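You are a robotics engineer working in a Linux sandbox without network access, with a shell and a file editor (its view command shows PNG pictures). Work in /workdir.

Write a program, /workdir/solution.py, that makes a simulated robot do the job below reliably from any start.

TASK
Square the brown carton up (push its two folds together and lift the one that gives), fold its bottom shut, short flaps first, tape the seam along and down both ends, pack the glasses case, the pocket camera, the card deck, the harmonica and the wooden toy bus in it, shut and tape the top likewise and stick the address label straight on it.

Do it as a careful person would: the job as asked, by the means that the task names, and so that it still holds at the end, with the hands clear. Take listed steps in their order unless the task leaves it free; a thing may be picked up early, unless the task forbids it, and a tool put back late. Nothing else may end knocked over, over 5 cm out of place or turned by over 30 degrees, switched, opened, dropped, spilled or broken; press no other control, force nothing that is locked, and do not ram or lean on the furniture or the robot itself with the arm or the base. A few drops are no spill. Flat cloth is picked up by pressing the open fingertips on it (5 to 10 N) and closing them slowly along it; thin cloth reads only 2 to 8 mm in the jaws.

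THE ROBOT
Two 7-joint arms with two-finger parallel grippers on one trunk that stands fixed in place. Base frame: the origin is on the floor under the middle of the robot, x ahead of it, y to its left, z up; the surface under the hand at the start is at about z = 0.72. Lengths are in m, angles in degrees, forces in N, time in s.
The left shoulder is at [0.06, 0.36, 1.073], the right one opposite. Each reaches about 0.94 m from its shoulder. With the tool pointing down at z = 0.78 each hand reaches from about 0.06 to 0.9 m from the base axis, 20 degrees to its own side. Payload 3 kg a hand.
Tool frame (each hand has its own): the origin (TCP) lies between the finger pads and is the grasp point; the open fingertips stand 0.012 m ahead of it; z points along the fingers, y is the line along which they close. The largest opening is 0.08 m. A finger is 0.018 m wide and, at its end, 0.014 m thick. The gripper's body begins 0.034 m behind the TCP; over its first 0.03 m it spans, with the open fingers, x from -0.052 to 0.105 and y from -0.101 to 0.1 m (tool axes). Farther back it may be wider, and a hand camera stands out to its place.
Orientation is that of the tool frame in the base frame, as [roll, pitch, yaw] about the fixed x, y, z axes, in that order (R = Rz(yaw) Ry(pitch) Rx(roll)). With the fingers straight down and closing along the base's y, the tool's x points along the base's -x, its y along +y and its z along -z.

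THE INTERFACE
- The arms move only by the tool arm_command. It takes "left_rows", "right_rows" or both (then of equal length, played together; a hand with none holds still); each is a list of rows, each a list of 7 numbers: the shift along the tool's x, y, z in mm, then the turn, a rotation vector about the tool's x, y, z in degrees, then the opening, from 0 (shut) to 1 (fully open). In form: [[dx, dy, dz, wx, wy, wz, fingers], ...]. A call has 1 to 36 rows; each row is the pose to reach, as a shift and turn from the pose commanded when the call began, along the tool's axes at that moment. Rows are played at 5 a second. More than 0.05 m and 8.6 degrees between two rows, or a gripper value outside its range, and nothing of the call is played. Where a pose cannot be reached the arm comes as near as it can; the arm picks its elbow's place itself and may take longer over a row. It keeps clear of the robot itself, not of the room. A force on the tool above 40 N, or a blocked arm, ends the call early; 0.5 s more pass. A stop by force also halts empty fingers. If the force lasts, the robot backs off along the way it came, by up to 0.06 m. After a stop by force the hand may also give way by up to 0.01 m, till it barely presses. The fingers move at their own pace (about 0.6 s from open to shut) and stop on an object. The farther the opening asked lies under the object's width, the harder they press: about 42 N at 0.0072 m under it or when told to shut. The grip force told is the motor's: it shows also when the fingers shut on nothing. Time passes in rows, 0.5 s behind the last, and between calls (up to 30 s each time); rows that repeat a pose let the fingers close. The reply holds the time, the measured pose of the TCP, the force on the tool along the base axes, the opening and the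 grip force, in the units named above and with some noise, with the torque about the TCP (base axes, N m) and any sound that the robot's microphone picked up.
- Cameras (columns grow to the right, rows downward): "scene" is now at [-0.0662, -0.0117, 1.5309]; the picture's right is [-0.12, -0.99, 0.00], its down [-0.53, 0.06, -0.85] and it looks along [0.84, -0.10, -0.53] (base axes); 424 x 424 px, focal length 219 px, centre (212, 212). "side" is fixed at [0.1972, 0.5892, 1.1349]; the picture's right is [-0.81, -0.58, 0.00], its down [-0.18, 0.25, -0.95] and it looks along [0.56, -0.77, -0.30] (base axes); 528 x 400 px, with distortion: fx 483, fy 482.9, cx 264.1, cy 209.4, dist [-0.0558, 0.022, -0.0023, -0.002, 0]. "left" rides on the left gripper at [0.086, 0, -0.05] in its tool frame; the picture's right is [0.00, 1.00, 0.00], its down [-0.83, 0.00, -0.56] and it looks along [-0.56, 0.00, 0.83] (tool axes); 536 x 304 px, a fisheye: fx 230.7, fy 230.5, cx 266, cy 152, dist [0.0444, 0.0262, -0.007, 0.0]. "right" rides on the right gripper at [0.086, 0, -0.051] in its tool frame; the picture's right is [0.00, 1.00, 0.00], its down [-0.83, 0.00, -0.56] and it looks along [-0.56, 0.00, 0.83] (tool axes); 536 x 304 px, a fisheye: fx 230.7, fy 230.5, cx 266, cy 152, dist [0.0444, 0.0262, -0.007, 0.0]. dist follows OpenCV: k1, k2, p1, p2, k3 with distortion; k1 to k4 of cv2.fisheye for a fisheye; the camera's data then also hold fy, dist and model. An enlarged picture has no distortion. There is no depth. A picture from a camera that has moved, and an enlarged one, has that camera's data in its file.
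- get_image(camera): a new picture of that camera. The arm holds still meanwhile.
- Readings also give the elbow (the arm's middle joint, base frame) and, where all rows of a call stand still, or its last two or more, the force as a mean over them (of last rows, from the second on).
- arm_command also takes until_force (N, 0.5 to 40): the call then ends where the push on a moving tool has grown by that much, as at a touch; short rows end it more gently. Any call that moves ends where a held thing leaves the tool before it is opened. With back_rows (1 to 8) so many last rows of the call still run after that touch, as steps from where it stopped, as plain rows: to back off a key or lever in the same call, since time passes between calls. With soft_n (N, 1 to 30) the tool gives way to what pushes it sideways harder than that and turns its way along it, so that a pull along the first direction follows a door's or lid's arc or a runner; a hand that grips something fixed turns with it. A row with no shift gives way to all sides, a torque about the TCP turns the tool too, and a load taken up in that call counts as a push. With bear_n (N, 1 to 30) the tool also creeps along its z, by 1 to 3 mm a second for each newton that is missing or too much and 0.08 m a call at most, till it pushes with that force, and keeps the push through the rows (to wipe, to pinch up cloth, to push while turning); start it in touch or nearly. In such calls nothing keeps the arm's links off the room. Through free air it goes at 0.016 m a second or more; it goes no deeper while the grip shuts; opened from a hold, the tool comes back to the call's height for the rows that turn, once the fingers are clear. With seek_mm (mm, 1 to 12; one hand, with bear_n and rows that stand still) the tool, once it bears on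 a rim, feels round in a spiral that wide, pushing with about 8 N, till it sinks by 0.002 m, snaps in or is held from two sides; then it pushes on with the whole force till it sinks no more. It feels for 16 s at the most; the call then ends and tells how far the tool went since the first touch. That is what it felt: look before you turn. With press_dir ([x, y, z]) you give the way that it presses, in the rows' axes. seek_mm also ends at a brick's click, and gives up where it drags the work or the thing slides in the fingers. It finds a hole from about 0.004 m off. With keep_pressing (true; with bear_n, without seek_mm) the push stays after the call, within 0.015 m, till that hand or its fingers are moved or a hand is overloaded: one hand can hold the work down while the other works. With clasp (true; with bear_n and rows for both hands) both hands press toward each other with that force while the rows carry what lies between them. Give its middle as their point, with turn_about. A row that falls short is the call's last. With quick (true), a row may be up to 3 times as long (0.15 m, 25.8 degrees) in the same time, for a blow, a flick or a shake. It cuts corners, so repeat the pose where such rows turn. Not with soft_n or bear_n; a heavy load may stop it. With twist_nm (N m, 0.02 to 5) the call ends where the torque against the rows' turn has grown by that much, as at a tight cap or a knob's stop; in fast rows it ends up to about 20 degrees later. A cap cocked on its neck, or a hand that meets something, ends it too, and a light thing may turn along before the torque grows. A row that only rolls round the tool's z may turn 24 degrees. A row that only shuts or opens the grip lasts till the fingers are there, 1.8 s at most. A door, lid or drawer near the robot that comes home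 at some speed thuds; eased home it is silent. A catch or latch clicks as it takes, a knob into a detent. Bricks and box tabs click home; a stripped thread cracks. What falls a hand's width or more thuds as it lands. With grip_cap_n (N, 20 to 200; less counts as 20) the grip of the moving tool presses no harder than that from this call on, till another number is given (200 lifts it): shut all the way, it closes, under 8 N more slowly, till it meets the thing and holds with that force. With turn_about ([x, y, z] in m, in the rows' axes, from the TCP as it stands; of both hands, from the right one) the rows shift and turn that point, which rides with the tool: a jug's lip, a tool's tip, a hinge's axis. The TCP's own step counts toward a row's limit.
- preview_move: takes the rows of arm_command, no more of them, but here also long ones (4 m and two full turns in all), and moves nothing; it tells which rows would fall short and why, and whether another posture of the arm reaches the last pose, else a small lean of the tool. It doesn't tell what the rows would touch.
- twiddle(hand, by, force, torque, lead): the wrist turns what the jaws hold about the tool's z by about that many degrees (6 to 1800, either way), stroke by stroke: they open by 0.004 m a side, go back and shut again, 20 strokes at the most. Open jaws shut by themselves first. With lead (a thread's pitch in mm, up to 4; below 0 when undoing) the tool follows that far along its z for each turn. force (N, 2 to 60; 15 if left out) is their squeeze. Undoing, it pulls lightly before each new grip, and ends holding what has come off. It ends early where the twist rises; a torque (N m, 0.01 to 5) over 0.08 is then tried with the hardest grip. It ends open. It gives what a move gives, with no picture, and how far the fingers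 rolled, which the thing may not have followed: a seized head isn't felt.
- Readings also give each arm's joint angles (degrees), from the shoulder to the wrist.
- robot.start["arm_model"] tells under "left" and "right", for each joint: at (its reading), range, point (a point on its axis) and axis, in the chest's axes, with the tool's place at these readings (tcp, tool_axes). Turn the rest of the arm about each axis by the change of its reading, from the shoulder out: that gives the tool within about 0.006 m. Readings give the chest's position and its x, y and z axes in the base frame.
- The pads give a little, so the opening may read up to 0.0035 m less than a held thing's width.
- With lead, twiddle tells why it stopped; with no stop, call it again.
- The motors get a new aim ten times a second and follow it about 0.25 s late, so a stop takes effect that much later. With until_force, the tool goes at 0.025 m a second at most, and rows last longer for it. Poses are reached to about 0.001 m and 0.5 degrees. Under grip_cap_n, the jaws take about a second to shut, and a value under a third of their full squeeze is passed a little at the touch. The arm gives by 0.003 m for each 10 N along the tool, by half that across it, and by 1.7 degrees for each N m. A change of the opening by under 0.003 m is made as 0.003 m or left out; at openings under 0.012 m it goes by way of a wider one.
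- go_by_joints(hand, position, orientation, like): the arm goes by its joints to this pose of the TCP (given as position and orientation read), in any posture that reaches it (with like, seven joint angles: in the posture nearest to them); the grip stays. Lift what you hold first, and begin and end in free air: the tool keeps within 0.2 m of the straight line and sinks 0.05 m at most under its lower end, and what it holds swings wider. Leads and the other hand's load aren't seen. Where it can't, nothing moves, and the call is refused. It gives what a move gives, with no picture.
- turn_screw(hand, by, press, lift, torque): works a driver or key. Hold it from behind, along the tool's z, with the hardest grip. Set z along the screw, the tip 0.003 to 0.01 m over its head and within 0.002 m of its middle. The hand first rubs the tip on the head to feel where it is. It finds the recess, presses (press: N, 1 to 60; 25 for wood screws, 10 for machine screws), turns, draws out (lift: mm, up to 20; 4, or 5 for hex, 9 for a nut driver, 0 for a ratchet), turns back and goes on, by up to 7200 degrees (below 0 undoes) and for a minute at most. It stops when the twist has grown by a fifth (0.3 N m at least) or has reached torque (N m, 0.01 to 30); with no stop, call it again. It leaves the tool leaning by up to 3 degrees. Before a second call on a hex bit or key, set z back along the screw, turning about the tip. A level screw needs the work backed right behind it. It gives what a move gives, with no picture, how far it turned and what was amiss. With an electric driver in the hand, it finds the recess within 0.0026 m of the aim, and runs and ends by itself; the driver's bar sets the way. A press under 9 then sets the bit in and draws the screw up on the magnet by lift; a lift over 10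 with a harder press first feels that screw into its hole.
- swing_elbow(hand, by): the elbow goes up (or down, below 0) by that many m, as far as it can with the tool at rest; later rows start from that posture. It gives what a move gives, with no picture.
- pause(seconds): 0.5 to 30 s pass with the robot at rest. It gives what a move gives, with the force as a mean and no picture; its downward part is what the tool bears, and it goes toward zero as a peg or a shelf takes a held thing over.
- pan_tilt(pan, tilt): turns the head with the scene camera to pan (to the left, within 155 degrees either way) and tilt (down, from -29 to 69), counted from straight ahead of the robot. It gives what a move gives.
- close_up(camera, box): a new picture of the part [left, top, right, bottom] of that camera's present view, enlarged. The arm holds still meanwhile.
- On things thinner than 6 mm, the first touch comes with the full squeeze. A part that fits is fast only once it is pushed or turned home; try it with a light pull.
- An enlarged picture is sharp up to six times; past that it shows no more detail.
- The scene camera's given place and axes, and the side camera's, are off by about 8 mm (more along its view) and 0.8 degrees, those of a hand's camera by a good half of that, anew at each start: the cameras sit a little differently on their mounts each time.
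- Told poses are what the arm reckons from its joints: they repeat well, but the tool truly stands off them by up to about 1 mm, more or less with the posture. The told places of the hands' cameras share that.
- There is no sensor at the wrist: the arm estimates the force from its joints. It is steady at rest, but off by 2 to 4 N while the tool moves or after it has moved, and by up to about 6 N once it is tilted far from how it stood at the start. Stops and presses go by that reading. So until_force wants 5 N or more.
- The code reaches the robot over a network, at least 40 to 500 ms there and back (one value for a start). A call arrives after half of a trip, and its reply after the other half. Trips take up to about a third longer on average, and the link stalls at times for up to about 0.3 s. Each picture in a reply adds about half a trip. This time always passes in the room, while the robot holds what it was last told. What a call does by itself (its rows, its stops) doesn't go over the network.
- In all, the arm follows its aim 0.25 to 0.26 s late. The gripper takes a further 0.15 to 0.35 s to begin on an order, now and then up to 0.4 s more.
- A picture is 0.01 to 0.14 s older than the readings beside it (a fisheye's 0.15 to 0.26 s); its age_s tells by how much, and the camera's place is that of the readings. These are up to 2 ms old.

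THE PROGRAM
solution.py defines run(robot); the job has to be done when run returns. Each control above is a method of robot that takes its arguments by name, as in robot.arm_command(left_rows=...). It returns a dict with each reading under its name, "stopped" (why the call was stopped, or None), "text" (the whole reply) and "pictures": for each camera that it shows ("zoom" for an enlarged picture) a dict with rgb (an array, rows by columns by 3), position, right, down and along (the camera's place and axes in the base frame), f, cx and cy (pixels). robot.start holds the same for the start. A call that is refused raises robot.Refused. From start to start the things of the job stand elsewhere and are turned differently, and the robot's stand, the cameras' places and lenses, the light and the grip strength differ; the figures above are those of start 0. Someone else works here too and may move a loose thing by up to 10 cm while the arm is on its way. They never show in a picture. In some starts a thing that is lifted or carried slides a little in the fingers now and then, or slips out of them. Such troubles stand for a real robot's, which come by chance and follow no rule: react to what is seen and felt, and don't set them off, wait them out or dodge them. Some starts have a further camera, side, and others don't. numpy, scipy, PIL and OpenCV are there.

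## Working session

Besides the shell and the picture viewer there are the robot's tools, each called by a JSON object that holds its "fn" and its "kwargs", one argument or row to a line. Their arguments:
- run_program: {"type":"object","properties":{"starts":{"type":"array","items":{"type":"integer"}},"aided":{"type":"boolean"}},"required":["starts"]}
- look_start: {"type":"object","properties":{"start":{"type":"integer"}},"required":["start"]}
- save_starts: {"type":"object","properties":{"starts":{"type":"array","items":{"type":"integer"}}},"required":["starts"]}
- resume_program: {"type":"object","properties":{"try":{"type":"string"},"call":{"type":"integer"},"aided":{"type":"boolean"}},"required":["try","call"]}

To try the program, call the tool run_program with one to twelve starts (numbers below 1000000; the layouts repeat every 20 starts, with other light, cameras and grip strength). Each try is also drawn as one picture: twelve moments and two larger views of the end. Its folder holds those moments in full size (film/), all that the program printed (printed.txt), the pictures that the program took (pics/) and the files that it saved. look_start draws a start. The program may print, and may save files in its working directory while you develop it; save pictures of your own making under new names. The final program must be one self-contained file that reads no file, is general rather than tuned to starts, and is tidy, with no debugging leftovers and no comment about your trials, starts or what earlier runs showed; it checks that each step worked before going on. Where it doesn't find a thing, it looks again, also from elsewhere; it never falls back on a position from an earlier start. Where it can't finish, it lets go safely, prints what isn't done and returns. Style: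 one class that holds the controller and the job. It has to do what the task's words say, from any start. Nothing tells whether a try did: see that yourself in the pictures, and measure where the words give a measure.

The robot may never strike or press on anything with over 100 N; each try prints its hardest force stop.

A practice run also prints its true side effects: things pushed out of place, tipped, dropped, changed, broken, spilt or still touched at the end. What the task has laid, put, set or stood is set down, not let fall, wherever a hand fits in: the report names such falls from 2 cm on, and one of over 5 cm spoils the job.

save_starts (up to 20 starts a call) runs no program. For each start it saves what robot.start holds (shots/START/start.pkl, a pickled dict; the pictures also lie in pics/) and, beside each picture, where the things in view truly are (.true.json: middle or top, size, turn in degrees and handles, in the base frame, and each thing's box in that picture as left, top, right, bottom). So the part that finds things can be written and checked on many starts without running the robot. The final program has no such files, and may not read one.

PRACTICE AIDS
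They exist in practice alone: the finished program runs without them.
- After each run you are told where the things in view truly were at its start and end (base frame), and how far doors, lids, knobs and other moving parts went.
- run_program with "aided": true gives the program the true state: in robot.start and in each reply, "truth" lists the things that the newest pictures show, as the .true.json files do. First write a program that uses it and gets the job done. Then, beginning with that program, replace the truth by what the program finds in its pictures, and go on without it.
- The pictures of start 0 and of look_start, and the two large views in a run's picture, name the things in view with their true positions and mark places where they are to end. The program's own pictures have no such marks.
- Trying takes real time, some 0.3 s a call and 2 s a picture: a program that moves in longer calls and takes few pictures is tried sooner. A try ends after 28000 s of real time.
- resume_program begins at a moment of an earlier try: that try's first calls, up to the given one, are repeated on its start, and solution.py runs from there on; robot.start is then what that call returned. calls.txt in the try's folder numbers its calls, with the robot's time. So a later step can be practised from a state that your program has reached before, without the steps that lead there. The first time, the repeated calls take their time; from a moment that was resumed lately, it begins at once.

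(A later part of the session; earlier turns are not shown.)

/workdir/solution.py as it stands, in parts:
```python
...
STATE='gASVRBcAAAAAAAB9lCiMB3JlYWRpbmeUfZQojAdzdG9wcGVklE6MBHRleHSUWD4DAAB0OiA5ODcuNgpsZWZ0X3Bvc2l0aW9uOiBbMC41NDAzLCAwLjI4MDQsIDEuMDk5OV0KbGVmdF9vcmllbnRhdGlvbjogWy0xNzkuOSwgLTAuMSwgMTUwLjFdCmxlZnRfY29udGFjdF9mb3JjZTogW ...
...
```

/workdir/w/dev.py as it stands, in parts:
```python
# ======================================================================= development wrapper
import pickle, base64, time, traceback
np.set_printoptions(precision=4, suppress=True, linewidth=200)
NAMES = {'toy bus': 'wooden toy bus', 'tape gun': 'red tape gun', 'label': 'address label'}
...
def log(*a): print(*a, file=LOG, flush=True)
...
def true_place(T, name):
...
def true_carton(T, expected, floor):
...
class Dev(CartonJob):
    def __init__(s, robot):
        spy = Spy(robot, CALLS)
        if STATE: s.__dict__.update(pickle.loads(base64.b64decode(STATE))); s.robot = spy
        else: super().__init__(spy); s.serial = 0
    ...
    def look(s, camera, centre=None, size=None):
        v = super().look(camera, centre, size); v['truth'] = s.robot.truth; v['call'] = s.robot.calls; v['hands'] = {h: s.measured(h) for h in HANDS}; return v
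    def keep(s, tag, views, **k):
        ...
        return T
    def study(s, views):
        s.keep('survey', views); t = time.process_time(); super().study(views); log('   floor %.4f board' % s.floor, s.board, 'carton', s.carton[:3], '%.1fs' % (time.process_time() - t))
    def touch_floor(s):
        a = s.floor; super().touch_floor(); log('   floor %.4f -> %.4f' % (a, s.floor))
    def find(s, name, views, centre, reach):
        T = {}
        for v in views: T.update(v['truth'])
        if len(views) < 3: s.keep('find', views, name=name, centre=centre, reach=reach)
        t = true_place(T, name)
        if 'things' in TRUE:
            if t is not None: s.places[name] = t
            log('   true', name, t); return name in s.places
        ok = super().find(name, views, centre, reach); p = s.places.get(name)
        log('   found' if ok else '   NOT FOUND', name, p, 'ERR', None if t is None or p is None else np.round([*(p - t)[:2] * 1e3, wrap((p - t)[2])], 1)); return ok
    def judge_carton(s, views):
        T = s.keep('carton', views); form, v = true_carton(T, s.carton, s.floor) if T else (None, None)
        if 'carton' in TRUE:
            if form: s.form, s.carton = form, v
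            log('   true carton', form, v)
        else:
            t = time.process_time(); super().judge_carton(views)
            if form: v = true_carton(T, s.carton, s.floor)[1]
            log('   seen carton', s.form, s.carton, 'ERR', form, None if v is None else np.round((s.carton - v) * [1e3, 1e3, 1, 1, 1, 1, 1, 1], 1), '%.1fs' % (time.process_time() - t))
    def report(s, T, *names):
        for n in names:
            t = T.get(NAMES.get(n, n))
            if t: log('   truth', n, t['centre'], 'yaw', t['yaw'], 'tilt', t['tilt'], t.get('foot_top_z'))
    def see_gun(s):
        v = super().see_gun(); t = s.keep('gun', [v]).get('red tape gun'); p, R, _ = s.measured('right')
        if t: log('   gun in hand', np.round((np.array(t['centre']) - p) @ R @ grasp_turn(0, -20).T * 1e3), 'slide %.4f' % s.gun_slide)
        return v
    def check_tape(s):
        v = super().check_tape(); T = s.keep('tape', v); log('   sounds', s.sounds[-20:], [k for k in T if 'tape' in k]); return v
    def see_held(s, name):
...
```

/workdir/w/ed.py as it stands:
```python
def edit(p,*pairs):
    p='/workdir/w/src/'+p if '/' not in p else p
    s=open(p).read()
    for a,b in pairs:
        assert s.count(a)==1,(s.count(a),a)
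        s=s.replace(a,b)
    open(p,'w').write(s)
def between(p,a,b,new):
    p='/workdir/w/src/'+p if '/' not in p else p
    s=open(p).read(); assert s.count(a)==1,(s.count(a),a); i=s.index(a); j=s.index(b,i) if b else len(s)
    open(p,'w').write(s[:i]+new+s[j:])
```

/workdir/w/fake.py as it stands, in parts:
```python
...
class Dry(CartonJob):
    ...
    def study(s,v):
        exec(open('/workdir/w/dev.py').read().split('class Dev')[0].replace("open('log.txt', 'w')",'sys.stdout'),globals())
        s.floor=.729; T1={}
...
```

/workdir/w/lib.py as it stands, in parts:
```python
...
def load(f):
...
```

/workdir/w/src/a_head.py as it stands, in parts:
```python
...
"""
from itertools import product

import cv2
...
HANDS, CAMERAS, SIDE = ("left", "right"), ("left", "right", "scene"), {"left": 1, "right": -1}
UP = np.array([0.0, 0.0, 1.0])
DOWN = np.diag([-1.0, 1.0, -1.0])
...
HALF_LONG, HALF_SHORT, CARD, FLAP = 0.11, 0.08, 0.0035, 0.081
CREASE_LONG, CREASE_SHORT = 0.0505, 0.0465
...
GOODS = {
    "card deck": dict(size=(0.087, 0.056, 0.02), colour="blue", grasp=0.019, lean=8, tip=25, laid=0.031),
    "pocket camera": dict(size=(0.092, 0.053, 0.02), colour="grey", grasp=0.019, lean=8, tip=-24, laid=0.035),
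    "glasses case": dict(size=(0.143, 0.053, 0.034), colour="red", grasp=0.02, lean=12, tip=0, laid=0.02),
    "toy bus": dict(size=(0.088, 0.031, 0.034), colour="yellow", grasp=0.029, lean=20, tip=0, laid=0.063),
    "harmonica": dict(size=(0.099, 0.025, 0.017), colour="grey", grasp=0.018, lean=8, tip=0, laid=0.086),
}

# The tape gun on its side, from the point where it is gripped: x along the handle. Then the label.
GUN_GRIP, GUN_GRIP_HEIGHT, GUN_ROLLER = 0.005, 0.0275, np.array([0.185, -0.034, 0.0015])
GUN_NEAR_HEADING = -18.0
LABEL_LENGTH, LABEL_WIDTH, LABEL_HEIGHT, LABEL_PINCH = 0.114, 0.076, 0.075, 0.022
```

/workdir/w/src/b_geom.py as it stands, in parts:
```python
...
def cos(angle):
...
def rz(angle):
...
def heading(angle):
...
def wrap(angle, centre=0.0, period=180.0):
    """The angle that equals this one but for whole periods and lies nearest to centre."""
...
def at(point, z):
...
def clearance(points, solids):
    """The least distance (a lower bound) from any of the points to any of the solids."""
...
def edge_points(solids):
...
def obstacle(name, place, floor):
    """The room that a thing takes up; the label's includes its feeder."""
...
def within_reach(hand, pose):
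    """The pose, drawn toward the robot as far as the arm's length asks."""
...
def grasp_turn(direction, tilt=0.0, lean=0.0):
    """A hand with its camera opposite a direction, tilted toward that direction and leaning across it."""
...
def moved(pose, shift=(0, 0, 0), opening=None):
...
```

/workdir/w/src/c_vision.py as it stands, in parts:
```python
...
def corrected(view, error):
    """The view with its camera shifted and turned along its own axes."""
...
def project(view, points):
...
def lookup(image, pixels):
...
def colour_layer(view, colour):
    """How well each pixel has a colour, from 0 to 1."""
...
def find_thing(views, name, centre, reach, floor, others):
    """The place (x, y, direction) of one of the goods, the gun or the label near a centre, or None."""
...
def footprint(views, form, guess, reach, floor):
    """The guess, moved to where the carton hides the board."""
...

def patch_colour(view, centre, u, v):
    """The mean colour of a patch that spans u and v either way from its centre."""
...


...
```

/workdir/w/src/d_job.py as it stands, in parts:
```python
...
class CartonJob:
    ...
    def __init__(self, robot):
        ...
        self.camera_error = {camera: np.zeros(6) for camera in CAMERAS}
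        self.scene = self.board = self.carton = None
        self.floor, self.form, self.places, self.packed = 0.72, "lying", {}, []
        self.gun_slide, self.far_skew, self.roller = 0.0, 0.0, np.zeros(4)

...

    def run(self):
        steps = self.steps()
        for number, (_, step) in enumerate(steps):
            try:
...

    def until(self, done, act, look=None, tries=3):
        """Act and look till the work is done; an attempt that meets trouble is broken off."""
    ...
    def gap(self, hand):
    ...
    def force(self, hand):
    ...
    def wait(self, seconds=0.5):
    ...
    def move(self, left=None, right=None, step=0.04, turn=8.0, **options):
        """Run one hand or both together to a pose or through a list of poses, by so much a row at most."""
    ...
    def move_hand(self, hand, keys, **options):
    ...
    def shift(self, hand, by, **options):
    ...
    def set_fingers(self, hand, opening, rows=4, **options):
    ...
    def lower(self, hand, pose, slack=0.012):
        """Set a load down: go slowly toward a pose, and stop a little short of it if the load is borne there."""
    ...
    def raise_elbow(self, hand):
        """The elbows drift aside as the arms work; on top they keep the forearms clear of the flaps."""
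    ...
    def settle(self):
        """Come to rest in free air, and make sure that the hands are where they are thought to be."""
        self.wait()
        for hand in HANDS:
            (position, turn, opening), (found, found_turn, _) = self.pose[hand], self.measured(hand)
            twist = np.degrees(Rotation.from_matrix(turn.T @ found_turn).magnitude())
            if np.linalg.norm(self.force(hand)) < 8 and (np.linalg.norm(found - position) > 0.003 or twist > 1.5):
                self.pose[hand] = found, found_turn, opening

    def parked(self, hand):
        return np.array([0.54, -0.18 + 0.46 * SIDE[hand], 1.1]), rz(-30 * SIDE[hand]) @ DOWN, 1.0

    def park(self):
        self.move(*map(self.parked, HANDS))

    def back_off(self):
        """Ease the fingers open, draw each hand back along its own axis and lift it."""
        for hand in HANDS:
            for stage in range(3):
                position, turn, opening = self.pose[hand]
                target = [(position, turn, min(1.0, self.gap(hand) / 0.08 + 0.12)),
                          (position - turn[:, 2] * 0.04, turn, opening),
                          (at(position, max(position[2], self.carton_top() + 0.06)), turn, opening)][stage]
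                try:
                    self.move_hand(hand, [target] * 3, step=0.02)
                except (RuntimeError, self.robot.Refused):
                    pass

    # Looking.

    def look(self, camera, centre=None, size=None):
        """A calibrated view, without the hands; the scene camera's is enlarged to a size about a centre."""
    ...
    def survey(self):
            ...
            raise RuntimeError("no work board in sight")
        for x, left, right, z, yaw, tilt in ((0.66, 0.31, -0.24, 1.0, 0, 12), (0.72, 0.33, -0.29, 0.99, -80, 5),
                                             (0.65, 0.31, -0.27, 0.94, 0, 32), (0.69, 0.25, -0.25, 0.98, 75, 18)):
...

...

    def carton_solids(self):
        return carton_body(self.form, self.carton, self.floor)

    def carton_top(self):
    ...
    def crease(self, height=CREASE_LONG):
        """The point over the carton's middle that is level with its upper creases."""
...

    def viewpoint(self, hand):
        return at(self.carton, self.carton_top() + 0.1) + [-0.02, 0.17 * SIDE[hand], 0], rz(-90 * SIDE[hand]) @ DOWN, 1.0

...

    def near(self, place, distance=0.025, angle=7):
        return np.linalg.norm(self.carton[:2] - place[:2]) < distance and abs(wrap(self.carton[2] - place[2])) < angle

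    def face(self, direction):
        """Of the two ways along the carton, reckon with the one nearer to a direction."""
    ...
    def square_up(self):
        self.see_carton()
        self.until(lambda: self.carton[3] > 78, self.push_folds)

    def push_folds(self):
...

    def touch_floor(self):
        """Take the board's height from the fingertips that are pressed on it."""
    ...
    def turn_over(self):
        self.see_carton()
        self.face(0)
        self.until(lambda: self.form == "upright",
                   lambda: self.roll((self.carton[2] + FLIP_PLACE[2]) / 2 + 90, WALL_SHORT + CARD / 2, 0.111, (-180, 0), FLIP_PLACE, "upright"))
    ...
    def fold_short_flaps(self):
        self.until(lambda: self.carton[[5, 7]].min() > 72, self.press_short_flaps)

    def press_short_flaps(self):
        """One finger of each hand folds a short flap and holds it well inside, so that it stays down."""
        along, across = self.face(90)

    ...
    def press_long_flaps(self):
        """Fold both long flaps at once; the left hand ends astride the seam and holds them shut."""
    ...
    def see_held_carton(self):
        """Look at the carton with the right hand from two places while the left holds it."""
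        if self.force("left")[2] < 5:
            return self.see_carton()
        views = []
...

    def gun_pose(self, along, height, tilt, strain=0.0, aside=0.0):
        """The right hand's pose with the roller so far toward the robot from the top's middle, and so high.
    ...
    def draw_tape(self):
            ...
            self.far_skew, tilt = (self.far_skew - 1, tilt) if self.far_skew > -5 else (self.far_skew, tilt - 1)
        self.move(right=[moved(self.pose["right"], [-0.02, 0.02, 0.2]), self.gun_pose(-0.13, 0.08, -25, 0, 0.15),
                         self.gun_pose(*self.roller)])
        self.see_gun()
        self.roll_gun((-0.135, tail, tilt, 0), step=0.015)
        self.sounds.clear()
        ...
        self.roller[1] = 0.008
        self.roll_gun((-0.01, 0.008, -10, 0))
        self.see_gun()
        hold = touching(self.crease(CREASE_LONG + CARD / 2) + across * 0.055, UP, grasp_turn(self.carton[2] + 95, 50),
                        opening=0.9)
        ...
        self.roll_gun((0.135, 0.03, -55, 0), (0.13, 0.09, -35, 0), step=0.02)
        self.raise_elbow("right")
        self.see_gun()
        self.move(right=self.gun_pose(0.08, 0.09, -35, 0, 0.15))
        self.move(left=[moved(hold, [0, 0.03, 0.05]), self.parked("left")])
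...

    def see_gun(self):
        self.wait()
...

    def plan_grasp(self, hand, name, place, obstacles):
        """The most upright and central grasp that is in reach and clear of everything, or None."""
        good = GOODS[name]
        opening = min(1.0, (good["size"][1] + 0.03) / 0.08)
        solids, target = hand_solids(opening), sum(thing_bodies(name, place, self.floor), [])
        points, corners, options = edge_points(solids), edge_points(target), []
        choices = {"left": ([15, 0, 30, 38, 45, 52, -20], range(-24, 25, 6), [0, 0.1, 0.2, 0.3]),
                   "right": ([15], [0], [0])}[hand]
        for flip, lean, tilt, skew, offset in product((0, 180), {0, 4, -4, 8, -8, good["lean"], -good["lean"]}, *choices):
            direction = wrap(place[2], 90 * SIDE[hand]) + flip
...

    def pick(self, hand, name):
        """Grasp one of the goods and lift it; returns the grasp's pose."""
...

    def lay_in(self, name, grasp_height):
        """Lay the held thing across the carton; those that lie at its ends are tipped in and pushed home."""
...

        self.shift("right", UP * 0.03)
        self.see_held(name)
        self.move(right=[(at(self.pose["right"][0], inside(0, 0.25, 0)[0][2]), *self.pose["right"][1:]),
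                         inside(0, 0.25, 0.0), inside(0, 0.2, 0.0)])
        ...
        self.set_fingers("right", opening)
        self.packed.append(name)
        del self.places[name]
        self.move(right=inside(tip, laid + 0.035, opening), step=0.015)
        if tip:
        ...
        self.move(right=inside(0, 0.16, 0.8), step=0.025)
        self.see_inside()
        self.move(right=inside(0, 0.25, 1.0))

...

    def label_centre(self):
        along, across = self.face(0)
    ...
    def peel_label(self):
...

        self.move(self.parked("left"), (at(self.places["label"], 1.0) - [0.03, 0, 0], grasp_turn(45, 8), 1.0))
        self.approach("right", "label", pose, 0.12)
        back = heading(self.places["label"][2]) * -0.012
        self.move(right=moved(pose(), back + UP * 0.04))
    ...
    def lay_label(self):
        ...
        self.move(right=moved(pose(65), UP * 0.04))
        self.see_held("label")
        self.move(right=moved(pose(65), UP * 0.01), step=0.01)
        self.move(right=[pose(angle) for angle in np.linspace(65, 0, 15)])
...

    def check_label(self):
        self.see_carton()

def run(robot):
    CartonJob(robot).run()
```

```bash
cd /workdir; cp -r w/src /tmp/src_080; cat > /tmp/e1.py <<'EOF'
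exec(open('/workdir/w/ed.py').read())
edit('a_head.py',('from itertools import product\n','from contextlib import suppress\nfrom itertools import product\n'),
('''# The tape gun on its side, from the point where it is gripped: x along the handle. Then the label.
GUN_GRIP, GUN_GRIP_HEIGHT, GUN_ROLLER = 0.005, 0.0275, np.array([0.185, -0.034, 0.0015])
GUN_NEAR_HEADING = -18.0
''','''THINGS = ("tape gun", "label", "glasses case", "card deck", "toy bus", "pocket camera", "harmonica")

# The tape gun on its side, x along its handle: where it is gripped, and its roller from there. At the
# carton's near end the wrist has room only if the gun heads at least GUN_NEAR_HEADING.
GUN_GRIP, GUN_GRIP_HEIGHT, GUN_ROLLER = 0.005, 0.0275, np.array([0.185, -0.034, 0.0015])
GUN_NEAR_HEADING = -18.0

# The label, its height on the feeder, and how far beside its middle it is pinched.
'''),('laid=0.086),\n}\n\n','laid=0.086),\n}\n'))
between('c_vision.py','def patch_colour(',None,'''def patch(view, image, centre, u, v):
    """The mean of a view's image over a patch that spans u and v either way from its centre."""
    steps = np.linspace(-1, 1, 9)[:, None]
    return lookup(image, project(view, centre + steps[:, None] * u + steps * v)).mean((0, 1))


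def stripe(view, centre, along, across):
    """By what part the colour about a point of the seam stands out from that on both sides of it."""
    left, first, second, right = (np.log(patch(view, view["rgb"], centre + across * aside, along * 0.006,
                                               across * 0.005) + 3) for aside in (-0.04, -0.011, 0.011, 0.04))
    steps = np.array([first - left, second - right])
    return float(np.maximum(steps.min(0), -steps.max(0)).max())
''')
J='d_job.py'
edit(J,('''        self.scene = self.board = self.carton = None
        self.floor, self.form, self.places, self.packed = 0.72, "lying", {}, []
''','''        self.scene = self.board = self.carton = self.last_seen = self.load = self.gun_home = None
        self.floor, self.form, self.places, self.packed = 0.72, "lying", {}, []
        self.taped = self.labelled = False
'''))
between(J,'    def back_off(self):','    # Looking.','''    def take(self, hand, name, pose, width, grip):
        """Go down to a grasp, shut the fingers, lift, and feel whether the thing is in them."""
        self.move_hand(hand, moved(pose, UP * 0.055))
        self.move_hand(hand, pose, step=0.01, until_force=10)
        self.set_fingers(hand, 0.0, 7, grip_cap_n=grip)
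        self.load = hand, name, self.places.pop(name), pose
        self.shift(hand, UP * 0.06, step=0.012)
        if abs(self.gap(hand) - width) > 0.012:
            raise RuntimeError("no proper hold on the " + name)

    def set_down(self, hand, name, place, pose):
        """Set the load down at a place, coming from well above unless the hand is over it already."""
        if np.linalg.norm(self.pose[hand][0][:2] - pose[0][:2]) > 0.02:
            self.move_hand(hand, [within_reach(hand, moved(pose, UP * 0.24, 0.0)), moved(pose, UP * 0.1, 0.0)])
        self.move_hand(hand, moved(pose, UP * 0.03, 0.0), step=0.015)
        self.lower(hand, moved(pose, UP * 0.001, 0.0), 0.025)
        self.set_fingers(hand, pose[2])
        self.load, self.places[name] = None, place
        self.shift(hand, UP * 0.08)

    def back_off(self):
        """Put a load back where it was taken; ease the fingers open, draw each hand back and lift it."""
        for hand in HANDS:
            with suppress(RuntimeError, self.robot.Refused):
                self.wait()
                if self.load and self.load[0] == hand and self.gap(hand) > 0.008:
                    if np.linalg.norm(self.pose[hand][0][:2] - self.load[3][0][:2]) > 0.02:
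                        rise = np.clip(self.floor + 0.4 - self.pose[hand][0][2], 0.1, 0.2)
                        self.move_hand(hand, within_reach(hand, moved(self.pose[hand], UP * rise, 0.0)), step=0.02)
                        self.raise_elbow(hand)
                    self.set_down(*self.load)
            for stage in range(3):
                position, turn, opening = self.pose[hand]
                target = [(position, turn, min(1.0, self.gap(hand) / 0.08 + 0.12)),
                          (position - turn[:, 2] * 0.04, turn, opening),
                          (at(position, max(position[2], self.carton_top() + 0.06)), turn, opening)][stage]
                with suppress(RuntimeError, self.robot.Refused):
                    self.move_hand(hand, [target] * 3, step=0.02)
        self.load = None

''')
between(J,'        for x, left, right, z, yaw, tilt in ((0.66','    def carton_solids(self):','''        for aside in (0.0, 0.06):
            views += self.look_around(HANDS, aside)
            if self.study(views):
                return
        raise RuntimeError("no flat carton on the board")

    def look_around(self, hands, aside):
        """Views of the whole board from the hands, which keep so much farther from its middle."""
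        views = []
        for x, left, right, z, yaw, tilt in ((0.66, 0.31, -0.24, 1.0, 0, 12), (0.72, 0.33, -0.29, 0.99, -80, 5),
                                             (0.65, 0.31, -0.27, 0.94, 0, 32), (0.69, 0.25, -0.25, 0.98, 75, 18)):
            self.move(**{hand: (np.array([x - aside, self.board[1] + y + aside * SIDE[hand], z + aside]),
                                grasp_turn(yaw * SIDE[hand], tilt), 1.0)
                         for hand, y in zip(HANDS, (left, right)) if hand in hands})
            self.settle()
            views += [self.look(hand) for hand in hands]
        return views

    def study(self, views):
        """Calibrate on the board and the flat carton, and find the other things; returns whether that fitted."""
        board, floor, carton, errors, share = calibrate(views, self.board, self.floor)
        if share > 0.5:
            self.board, self.floor, self.carton, self.camera_error = board, floor, carton, errors
            self.last_seen = self.form, carton.copy()
            self.take_stock([corrected(view, errors[view["camera"]]) for view in views[1:]])
        return share > 0.5

    def take_stock(self, views):
        """Find whatever isn't packed yet, anywhere on the board; returns the names of what was found."""
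        earlier, self.places = self.places, {}
        found = [name for name in THINGS if name not in self.packed and self.find(name, views, self.board, (0.28, 0.56))]
        self.places = {**earlier, **self.places}
        return found

    def find(self, name, views, centre, reach):
        place = find_thing(views, name, centre, reach, self.floor, self.carton_solids() + self.obstacles(name))
        if place is not None:
            self.places[name] = place
        return place is not None

    def search(self, name):
        """Look for a thing all over the board with the free hands, then from other places; returns whether it's there."""
        hands = [hand for hand in HANDS if self.force(hand)[2] < 8]
        for aside in (0.0, 0.06):
            self.move(**{hand: within_reach(hand, (at(self.pose[hand][0], max(self.pose[hand][0][2], 1.0)),
                                                   *self.pose[hand][1:])) for hand in hands})
            if name in self.take_stock(self.look_around(hands, aside)):
                return True
        return False

    def place_of(self, name):
        if name not in self.places and not self.search(name):
            raise RuntimeError("the %s is not in sight" % name)
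        return self.places[name]

    def approach(self, hand, name, lookout, grasp, distance):
        """Look for a thing from above, then from just before its grasp, till both looks agree."""
        for _ in range(4):
            self.move_hand(hand, within_reach(hand, lookout(self.place_of(name))))
            self.wait()
            above = self.look(hand)
            if self.find(name, [above], self.places[name], 0.22):
                place = self.places[name]
                for other in [other for other in self.places if other not in (name, "label")]:
                    if np.linalg.norm(self.places[other][:2] - place[:2]) < 0.22:
                        self.find(other, [above], self.places[other], 0.19)
                pose = grasp()
                self.move_hand(hand, moved(pose, (UP - pose[1][:, 2]) * distance / 2))
                self.wait()
                close = self.look(hand)
                if self.find(name, [close], place, 0.22):
                    if (np.linalg.norm(self.places[name][:2] - place[:2]) < 0.015
                            and self.find(name, [above, close], place, 0.14)):
                        return
                    continue
            del self.places[name]
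        raise RuntimeError("the %s is not where it was seen" % name)

    def obstacles(self, but=None):
        return [solid for name, place in self.places.items() if name != but for solid in obstacle(name, place, self.floor)]

''')
between(J,'    def viewpoint(self, hand):','    def near(self','''    def viewpoint(self, hand, farther=0.0):
        offset = np.array([-0.02 - farther, (0.17 + farther) * SIDE[hand], 0.1 + farther])
        return at(self.carton, self.carton_top()) + offset, rz((400 * farther - 90) * SIDE[hand]) @ DOWN, 1.0

    def see_carton(self):
        """Look at the carton with both hands and the head, and bring its form and values up to date."""
        for farther in (0.0, 0.07):
            self.move(*[within_reach(hand, self.viewpoint(hand, farther)) for hand in HANDS])
            for hand in HANDS:
                self.raise_elbow(hand)
            self.settle()
            views = [self.look(hand) for hand in HANDS]
            views.append(self.look("scene", at(self.carton, self.floor + 0.1), 0.56 + 3 * farther))
            if self.judge_carton(views):
                return views
        raise RuntimeError("the carton can't be made out")

    def judge_carton(self, views):
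        """Fit the carton as it is expected, else wherever it hides the board; returns whether it was found."""
        others, form = self.obstacles(), self.form
        values, share = fit_carton(views, form, self.carton, self.floor, others)
        guesses = [(self.form, self.carton), self.last_seen]
        if self.last_seen[0] == "lying":
            guesses += [("lying", np.r_[self.last_seen[1][:3], corner, 0, 0, 0, 0]) for corner in (2, *range(12, 100, 14))]
        for other, guess in guesses:
            if share < 0.72:
                trial, better = fit_carton(views, other, footprint(views, other, guess, 0.34, self.floor), self.floor, others)
                if better > share + (0.02 if other == form else 0.1):
                    form, values, share = other, trial, better
        if share > 0.52:
            self.form, self.carton, self.last_seen = form, values, (form, values.copy())
        return share > 0.52

''')
edit(J,('''        self.see_carton()
        self.face(0)
        self.until(lambda: self.form == "upright",''','''        self.face(0)
        self.until(lambda: self.form == "upright",'''),
('''        self.until(lambda: self.carton[[5, 7]].min() > 72, self.press_short_flaps)
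''','''        self.until(lambda: self.carton[[5, 7]].min() > 72, self.press_short_flaps)
        if self.carton[[5, 7]].min() < 83:
            self.press_short_flaps()
            self.see_carton()
'''))
between(J,'        if self.force("left")[2] < 5:\n            return self.see_carton()','    def gun_pose(','''        if self.force("left")[2] > 5:
            views = []
            for pose in (moved(self.viewpoint("right"), [-0.02, -0.02, -0.05]), self.far_viewpoint()):
                self.move(right=pose)
                self.wait()
                views.append(self.look("right"))
            if self.judge_carton(views + [self.look("scene", at(self.carton, self.floor + 0.1), 0.56)]):
                return
            self.back_off()
        self.see_carton()

    # Tape.

    def tape_seam(self):
        def strip():
            if self.force("left")[2] < 5:
                self.press_long_flaps()
                self.see_held_carton()
            self.take_gun()
            self.draw_tape()
            self.set_down(*self.load)

        def return_gun():
            self.take_gun()
            self.set_down(*self.load)

        self.taped, self.gun_home = False, None
        self.until(lambda: self.taped, strip, self.see_tape, tries=4)
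        self.until(lambda: np.linalg.norm(self.place_of("tape gun")[:2] - self.gun_home[0][:2]) < 0.02
                   and cos(self.places["tape gun"][2] - self.gun_home[0][2]) > cos(10), return_gun)

    def take_gun(self):
        """Take the tape gun by its handle; it belongs where it was first taken."""
        def grip():
            place = self.places["tape gun"]
            return at(place, self.floor + GUN_GRIP_HEIGHT) + heading(place[2]) * GUN_GRIP, grasp_turn(place[2], -20), 0.7

        self.approach("right", "tape gun", lambda place: (at(place, 1.02) + [0.05, 0, 0], grasp_turn(65, 12), 1.0), grip, 0.12)
        self.gun_home = self.gun_home or (self.places["tape gun"], grip())
        self.take("right", "tape gun", grip(), 0.021, 200)
        self.load = *self.load[:2], *self.gun_home

''')
edit(J,('''                         self.gun_pose(*self.roller)])
        self.see_gun()
''','''                         self.gun_pose(*self.roller)])
'''),('''(-0.01, 0.008, -10, 0))
        self.see_gun()
''','''(-0.01, 0.008, -10, 0))
'''),('''        self.raise_elbow("right")
        self.see_gun()
''','''        self.raise_elbow("right")
'''),('moved(self.pose["right"], [-0.02, 0.02, 0.2])','moved(self.pose["right"], [-0.02, 0.02, 0.18])'))
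between(J,'    def see_gun(self):','    def plan_grasp(','''    def see_tape(self):
        """Look whether the flaps stay shut, and whether the strip runs along the seam and down both ends."""
        self.move(right=[within_reach("right", (at(self.pose["right"][0], self.floor + 0.3), *self.pose["right"][1:])),
                         self.far_viewpoint()])
        self.wait()
        ends = {1: self.look("right"), -1: self.look("scene", self.crease(0.03), 0.32)}
        above = self.see_carton()[0]
        along, across = self.face(0)
        top = self.crease(CREASE_LONG + CARD / 2)
        marks = [stripe(above, top + along * offset, along, across) for offset in np.linspace(-0.09, 0.09, 5)]
        marks += [stripe(view, top + along * end * (HALF_LONG + CARD) - UP * 0.03, UP, across) for end, view in ends.items()]
        self.taped = self.carton[[4, 6]].min() > 80 and min(marks) > 0.12
        return marks

    # The goods.

''')
edit(J,('''    def plan_grasp(self, hand, name, place, obstacles):
        """The most upright and central grasp that is in reach and clear of everything, or None."""
        good = GOODS[name]
''','''    def plan_grasp(self, hand, name, place, to_pack):
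        """The most upright and central grasp that is in reach and clear of everything, or None.

        A thing that is to be packed with this grasp has to be held in its middle, at the packing tilt.
        """
        good, obstacles = GOODS[name], self.carton_solids() + self.obstacles(name)
'''),('''        choices = {"left": ([15, 0, 30, 38, 45, 52, -20], range(-24, 25, 6), [0, 0.1, 0.2, 0.3]),
                   "right": ([15], [0], [0])}[hand]
''','''        choices = ([15], [0], [0]) if to_pack else ([15, 0, 30, 38, 45, 52, -20], range(-24, 25, 6), [0, 0.1, 0.2, 0.3])
'''))
between(J,'    def pick(self, hand, name):','    def lay_in(','''    def aim(self, hand, name, to_pack):
        """Bring a hand to one of the goods; returns the grasp's pose."""
        def grasp():
            pose = self.plan_grasp(hand, name, self.places[name], to_pack)
            if pose is None:
                raise RuntimeError("no clear grasp on the " + name)
            return pose

        def lookout(place):
            position, turn, _ = grasp()
            return at(position, self.floor + 0.26), turn, 1.0

        other = HANDS[hand == "left"]
        self.move_hand(other, moved(self.parked(other), [0, 0.16, -0.08] if other == "left" else [0, 0, 0]))
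        self.approach(hand, name, lookout, grasp, 0.11)
        return grasp()

    def bring_over(self, name):
        """Set a thing down where the right hand can take it for packing."""
        hand = next((hand for hand in HANDS if self.plan_grasp(hand, name, self.places[name], False)), "left")
        position, turn, opening = self.aim(hand, name, False)
        place, width = self.places[name], GOODS[name]["size"][1]
        front, obstacles = self.board[0] - self.board[3] / 2 + width / 2 + 0.012, self.carton_solids() + self.obstacles(name)
        spots = [np.array([front + x, y, 100.0]) for x in np.arange(0, 0.2, 0.01) for y in np.arange(0.0, 0.2, 0.01)]
        for spot in sorted(spots, key=lambda spot: np.hypot(spot[0] - 0.58, spot[1] - 0.09)):
            if (clearance(edge_points(obstacle(name, spot, self.floor + 0.002)), obstacles) > 0.02
                    and self.plan_grasp("right", name, spot, True)):
                break
        else:
            raise RuntimeError("no room to hand the %s over" % name)
        swing = rz(wrap(spot[2] - np.degrees(np.arctan2(turn[1, 1], turn[0, 1])) + 90))
        end = at(spot, position[2]) + swing @ at(position[:2] - place[:2], 0), swing @ turn, opening
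        self.take(hand, name, (position, turn, opening), width, 20)
        if place[1] > self.carton[1] + 0.15:
            self.move_hand(hand, moved(end, UP * 0.06, 0.0))
        else:
            self.move_hand(hand, within_reach(hand, moved(self.pose[hand], UP * 0.18)))
        self.set_down(hand, name, spot, end)

    def pack(self, name):
        def attempt():
            if not self.plan_grasp("right", name, self.place_of(name), True):
                self.bring_over(name)
            pose = self.aim("right", name, True)
            self.take("right", name, pose, GOODS[name]["size"][1], 20)
            self.lay_in(name, pose[0][2] - self.floor)

        self.until(lambda: name in self.packed, attempt, tries=6)

''')
edit(J,('''        self.shift("right", UP * 0.03)
        self.see_held(name)
''',''),('''        self.packed.append(name)
        del self.places[name]
''','''        self.load = None
        self.packed.append(name)
'''))
between(J,'        self.see_inside()\n','    def label_centre(','''        self.wait()
        there = self.see_inside(name)
        self.move(right=inside(0, 0.25, 1.0))
        if not there:
            self.packed.remove(name)
            if not self.search(name):
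                self.packed.append(name)

    def see_inside(self, name):
        """Whether a thing's colour shows where it was laid in the carton."""
        good, (along, across), view = GOODS[name], self.face(90), self.look("right")
        height = good["size"][2] + (2 * CARD if good["tip"] else CARD + good["laid"] - good["grasp"])
        top = at(self.carton, self.floor + height) - along * np.sign(good["tip"]) * 0.081
        return patch(view, colour_layer(view, good["colour"]), top, along * 0.008, across * 0.03) > 0.1

    # The label.

    def stick_label(self):
        def attempt():
            self.peel_label()
            self.lay_label()

        self.until(lambda: self.labelled, attempt, self.see_label)

''')
edit(J,('''        self.move(self.parked("left"), (at(self.places["label"], 1.0) - [0.03, 0, 0], grasp_turn(45, 8), 1.0))
        self.approach("right", "label", pose, 0.12)
''','''        self.move(left=self.parked("left"))
        self.approach("right", "label", lambda place: (at(place, 1.0) - [0.03, 0, 0], grasp_turn(45, 8), 1.0), pose, 0.12)
'''),('        self.see_held("label")\n',''))
between(J,'    def check_label(self):','\n\ndef run(','''    def see_label(self):
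        """Look whether the label lies on its flap from end to end: it is paler than the other flap."""
        views, (along, across) = self.see_carton()[:2], self.face(0)
        pale = np.mean([[[patch(view, colour_layer(view, "grey"), self.label_centre() + along * offset - across * aside,
                                along * 0.012, across * 0.012) for offset in (-0.038, 0, 0.038)]
                         for aside in (0.0, 0.095)] for view in views], 0)
        self.labelled = (pale[0] - pale[1]).min() > 0.25
        return pale
''')
D='/workdir/w/dev.py'
between(D,'    def study(s, views):','    def touch_floor(','''    def study(s, views):
        s.keep('survey', views); t = time.process_time(); ok = super().study(views); log('   floor %.4f board' % s.floor, s.board, 'carton', s.carton[:3] if ok else None, '%.1fs' % (time.process_time() - t)); return ok
    def take_stock(s, views):
        if s.stage: s.keep('stock', views)
        return super().take_stock(views)
''')
between(D,'    def find(s, name','def run(robot)','''    def find(s, name, views, centre, reach):
        T = {}
        for v in views: T.update(v.get('truth') or {})
        if len(views) < 3: s.keep('find', views, name=name, centre=centre, reach=reach)
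        t = true_place(T, name); ok = super().find(name, views, centre, reach); p = s.places.get(name)
        log('   found' if ok else '   NOT FOUND', name, p, 'ERR', None if t is None or p is None else np.round([*(p - t)[:2] * 1e3, wrap((p - t)[2])], 1), 'truth %s' % T[NAMES.get(name, name)] if not ok and t is not None else ''); return ok
    def judge_carton(s, views):
        T = s.keep('carton', views); form, v = true_carton(T, s.carton, s.floor) if T else (None, None); del SHARES[:]
        t = time.process_time(); ok = super().judge_carton(views)
        if form: v = true_carton(T, s.carton, s.floor)[1]
        log('   seen carton' if ok else '   NO CARTON', s.form, np.round(s.carton, 3), 'shares', np.round(SHARES, 2), 'ERR', form, None if v is None else np.round((s.carton - v) * [1e3, 1e3, 1, 1, 1, 1, 1, 1], 1), '%.1fs' % (time.process_time() - t)); return ok
    def report(s, T, *names):
        for n in names:
            t = T.get(NAMES.get(n, n))
            if t: log('   truth', n, t['centre'], 'yaw', t['yaw'], 'tilt', t['tilt'], t.get('foot_top_z'))
    def see_tape(s):
        del SEEN[:]; m = super().see_tape(); s.keep('tape', SEEN[:2]); log('   TAPE', s.taped, np.round(m, 2), s.sounds[-12:]); return m
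    def see_inside(s, name):
        del SEEN[:]; ok = super().see_inside(name); log('   inside', name, ok); s.report(s.keep('inside', SEEN[:1]), *s.packed); return ok
    def see_label(s):
        m = super().see_label(); log('   LABEL', s.labelled, np.round(m.ravel(), 2)); s.report(s.robot.truth, 'label', 'brown carton'); return m
    def back_off(s):
        log('   TROUBLE', s.stage, repr(sys.exc_info()[1])[:200]); super().back_off()
SHARES, SEEN, _fit_carton, _calibrate = [], [], fit_carton, calibrate
def fit_carton(*a):
    r = _fit_carton(*a); SHARES.append(r[1]); return r
def calibrate(*a):
    r = _calibrate(*a); log('   calibration share %.2f' % r[-1]); return r
''')
edit(D,('import pickle, base64','import sys, pickle, base64'),("for h in HANDS}; return v","for h in HANDS}; SEEN.append(v); del SEEN[:-8]; return v"),
("if STATE: s.__dict__.update(pickle.loads(base64.b64decode(STATE))); s.robot = spy","if STATE: super().__init__(spy); s.__dict__.update(pickle.loads(base64.b64decode(STATE))); s.last_seen = s.last_seen or (s.form, s.carton.copy())"))
EOF
python /tmp/e1.py && python w/mk.py && cat w/fake.py
```

```text
# kinematic dry run of the job with perfect beliefs
import sys; sys.path.insert(0,'/workdir/w')
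import kin
exec(open('/workdir/w/lib.py').read())
import traceback,json
class Fake:
    class Refused(Exception): pass
    def __init__(s,n):
        st=pickle.load(open(f'/workdir/shots/{n}/start.pkl','rb')); s.start=st; s.t=0
        s.q={h:np.array(st[h+'_joint angles']) for h in HANDS}; s.g={h:1. for h in HANDS}
        s.P={h:(np.array(st[h+'_position']),Rotation.from_euler('xyz',st[h+'_orientation'],degrees=True).as_matrix()) for h in HANDS}
    def reply(s):
        r=dict(text='',stopped=None)
        for h in HANDS:
            r[h+'_position']=s.P[h][0]; r[h+'_orientation']=Rotation.from_matrix(s.P[h][1]).as_euler('xyz',degrees=True); r[h+'_finger_gap']=max(s.g[h]*.08,s.job.width); r[h+'_contact_force']=[0,10*SIDE[h],0]; r[h+'_elbow']=[0,0,1.4]; r[h+'_joint angles']=s.q[h]
        return r
    def pause(s,seconds): s.t+=seconds; return s.reply()
    def go_by_joints(s,hand,like,**k): s.q[hand]=kin.ARM[hand].ik(*s.P[hand],np.array(like))[0]; return s.reply()
    def pan_tilt(s,**k): return s.reply()
    def arm_command(s,left_rows=None,right_rows=None,**k):
        who=[f for f in traceback.extract_stack()[:-1] if f.name not in ('play','move','move_hand','move_together','shift','wait','set_fingers','<lambda>')][-1]
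        rows=dict(left=left_rows,right=right_rows); P0=dict(s.P); n=len(left_rows or right_rows); s.t+=n*.2+.7; bad={}; hh=1; ob=1
        for i in range(n):
            for h in HANDS:
                if rows[h]:
                    r=np.array(rows[h][i]); p=P0[h][0]+P0[h][1]@r[:3]/1000; R=P0[h][1]@about(r[3:6],1); assert 0<=r[6]<=1
                    assert np.linalg.norm(p-s.P[h][0])<.05 and np.degrees(Rotation.from_matrix(R.T@s.P[h][1]).magnitude())<8.6
                    s.P[h]=(p,R); s.g[h]=r[6]; s.q[h],ep,er=kin.ARM[h].ik(p,R,s.q[h],centre=.1,it=20)
                    st=stretch(h,p,R)[0]; y=split_turn(h,R)[3]+30*SIDE[h]
                    if ep>.002 or er>1 or st>.706 or abs(y)>160 or abs(s.q[h][4])>156 or s.q[h][3]>169 or s.q[h][6]>114 or s.q[h][1]<-28: bad[h]='%s err %.0fmm %.0fdeg stretch %.3f yaw %.0f q %s'%(np.round(p,3),ep*1e3,er,st,y,np.round(s.q[h]))
                    if s.job.places and who.name not in('pick','peel_label','take_gun','put_gun_back','bring_over','lay_in'):
                        ob=min(ob,clearance(edge_points(placed(hand_solids(s.g[h]),p,R)),[x for n_,pl in s.job.places.items() for x in obstacle(n_,pl,.729) if n_!='tape gun' or who.name not in('draw_tape','roll_gun')]))
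            if np.linalg.norm(s.P['left'][0]-s.P['right'][0])<.4:
                hh=min(hh,clearance(edge_points(placed(hand_solids(s.g['left']),*s.P['left'])),placed(hand_solids(s.g['right']),*s.P['right'])))
        if bad or hh<.025 or ob<.008: print('  ',who.name,who.lineno,bad or '','hands %.3f'%hh if hh<.025 else '','obst %.3f'%ob if ob<.008 else '')
        return s.reply()
class Dry(CartonJob):
    width=0
    def look(s,*a): return dict(green=np.zeros((2,2)))
    def survey(s):
        global find_board
        T={}
        for c in CAMERAS: T.update(things(json.load(open(f"/workdir/shots/{s.n}/pics/000_{c}.true.json"))))
        s.T=T; b=T['green work board']; find_board=lambda *a:np.array([*b['centre'][:2],0,.38,.94]); super().survey()
    def study(s,v):
        exec(open('/workdir/w/dev.py').read().split('class Dev')[0].replace("open('log.txt', 'w')",'sys.stdout'),globals())
        s.floor=.729; T1={}
        for c in CAMERAS: T1.update(things(json.load(open(f"/workdir/shots/1/pics/000_{c}.true.json"))))
        b=s.T['green work board']; M=rz(wrap(b['yaw'],0,90)); f=lambda x,y,a:np.r_[(np.array(b['centre'])+M@[x-.735,y+.21,0])[:2],a+wrap(b['yaw'],0,90)]
        s.places={'glasses case':f(.87,.12,90),'pocket camera':f(.77,.195,90),'card deck':f(.77,.074,90),'harmonica':f(.66,.12,90),'toy bus':f(.695,-.465,90),'tape gun':f(.68,-.622,0),'label':f(.825,-.475,0)}
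        s.carton=np.r_[f(.705,-.19,0),2,0,0,0,0]
    def judge_carton(s,v): pass
    def bear_down(s,h,p,f): s.move_hand(h,p); return .0035
    def touch_floor(s): pass
    def find(s,*a): return True
    def take_gun(s): s.width=.022; r=super().take_gun(); s.width=0; return r
    def pick(s,h,n):
        s.width=GOODS[n]['size'][1]; r=super().pick(h,n); s.width=0; print('   pick',h,n,np.round(r[0],3),np.round(split_turn(h,r[1])),'stretch %.3f'%stretch(h,*r[:2])[0]); return r
    def see_held_carton(s):
        s.reading['left_contact_force']=[0,0,20]; super().see_held_carton()
    def steps(s):
        return [(n,lambda n=n,f=f:(print('==',n,int(s.robot.t)) if V else 0,f())) for n,f in super().steps()]
V=len(sys.argv)<3
for n in sys.argv[1:]:
    print('START',n); r=Fake(n); j=Dry(r); j.n=n; r.job=j; j.run(); print(r.t)
```

```bash
cd /workdir; cat > /tmp/e1.py <<'EOF'
exec(open('/workdir/w/ed.py').read())
J='d_job.py'; D='/workdir/w/dev.py'
edit(J,('        return marks\n',''),('        return pale\n',''),
('''        self.move(right=[within_reach("right", (at(self.pose["right"][0], self.floor + 0.3), *self.pose["right"][1:])),
                         self.far_viewpoint()])
''','''        self.move(self.parked("left"), self.raised("right", self.floor + 0.3))
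        self.move(right=self.far_viewpoint())
'''),
('''            self.move(**{hand: within_reach(hand, (at(self.pose[hand][0], max(self.pose[hand][0][2], 1.0)),
                                                   *self.pose[hand][1:])) for hand in hands})
''','''            self.move(**{hand: self.raised(hand, self.floor + 0.27) for hand in hands})
'''),
('''    def parked(self, hand):''','''    def raised(self, hand, height):
        """The hand's pose, lifted to a height if it is lower."""
        return within_reach(hand, moved(self.pose[hand], UP * max(height - self.pose[hand][0][2], 0)))

    def parked(self, hand):'''),
('within_reach(hand, moved(self.pose[hand], UP * 0.18))','self.raised(hand, self.floor + 0.26)'))
edit(D,("del SEEN[:]; m = super().see_tape(); s.keep('tape', SEEN[:2]); log('   TAPE', s.taped, np.round(m, 2), s.sounds[-12:]); return m","del SEEN[:], MARKS[:]; super().see_tape(); s.keep('tape', SEEN[:2]); log('   TAPE', s.taped, np.round(MARKS, 2), ''.join(w[0] for w in s.sounds if w in ('rip', 'snap')))"),
("m = super().see_label(); log('   LABEL', s.labelled, np.round(m.ravel(), 2)); s.report(s.robot.truth, 'label', 'brown carton'); return m","del PATCHES[:]; super().see_label(); log('   LABEL', s.labelled, np.round(PATCHES, 2)); s.report(s.robot.truth, 'label', 'brown carton')"),
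("log('   inside', name, ok)","log('   inside', name, ok, np.round(PATCHES[-1], 2))"),
("def fit_carton(*a):","""MARKS, PATCHES, _stripe, _patch = [], [], stripe, patch
def stripe(*a):
    r = _stripe(*a); MARKS.append(r); return r
def patch(*a):
    r = _patch(*a); PATCHES.append(r); return r
def fit_carton(*a):"""))
EOF
python /tmp/e1.py && python w/mk.py && python -m pyflakes solution.py 2>/dev/null | head
```

```text
(no output)
```

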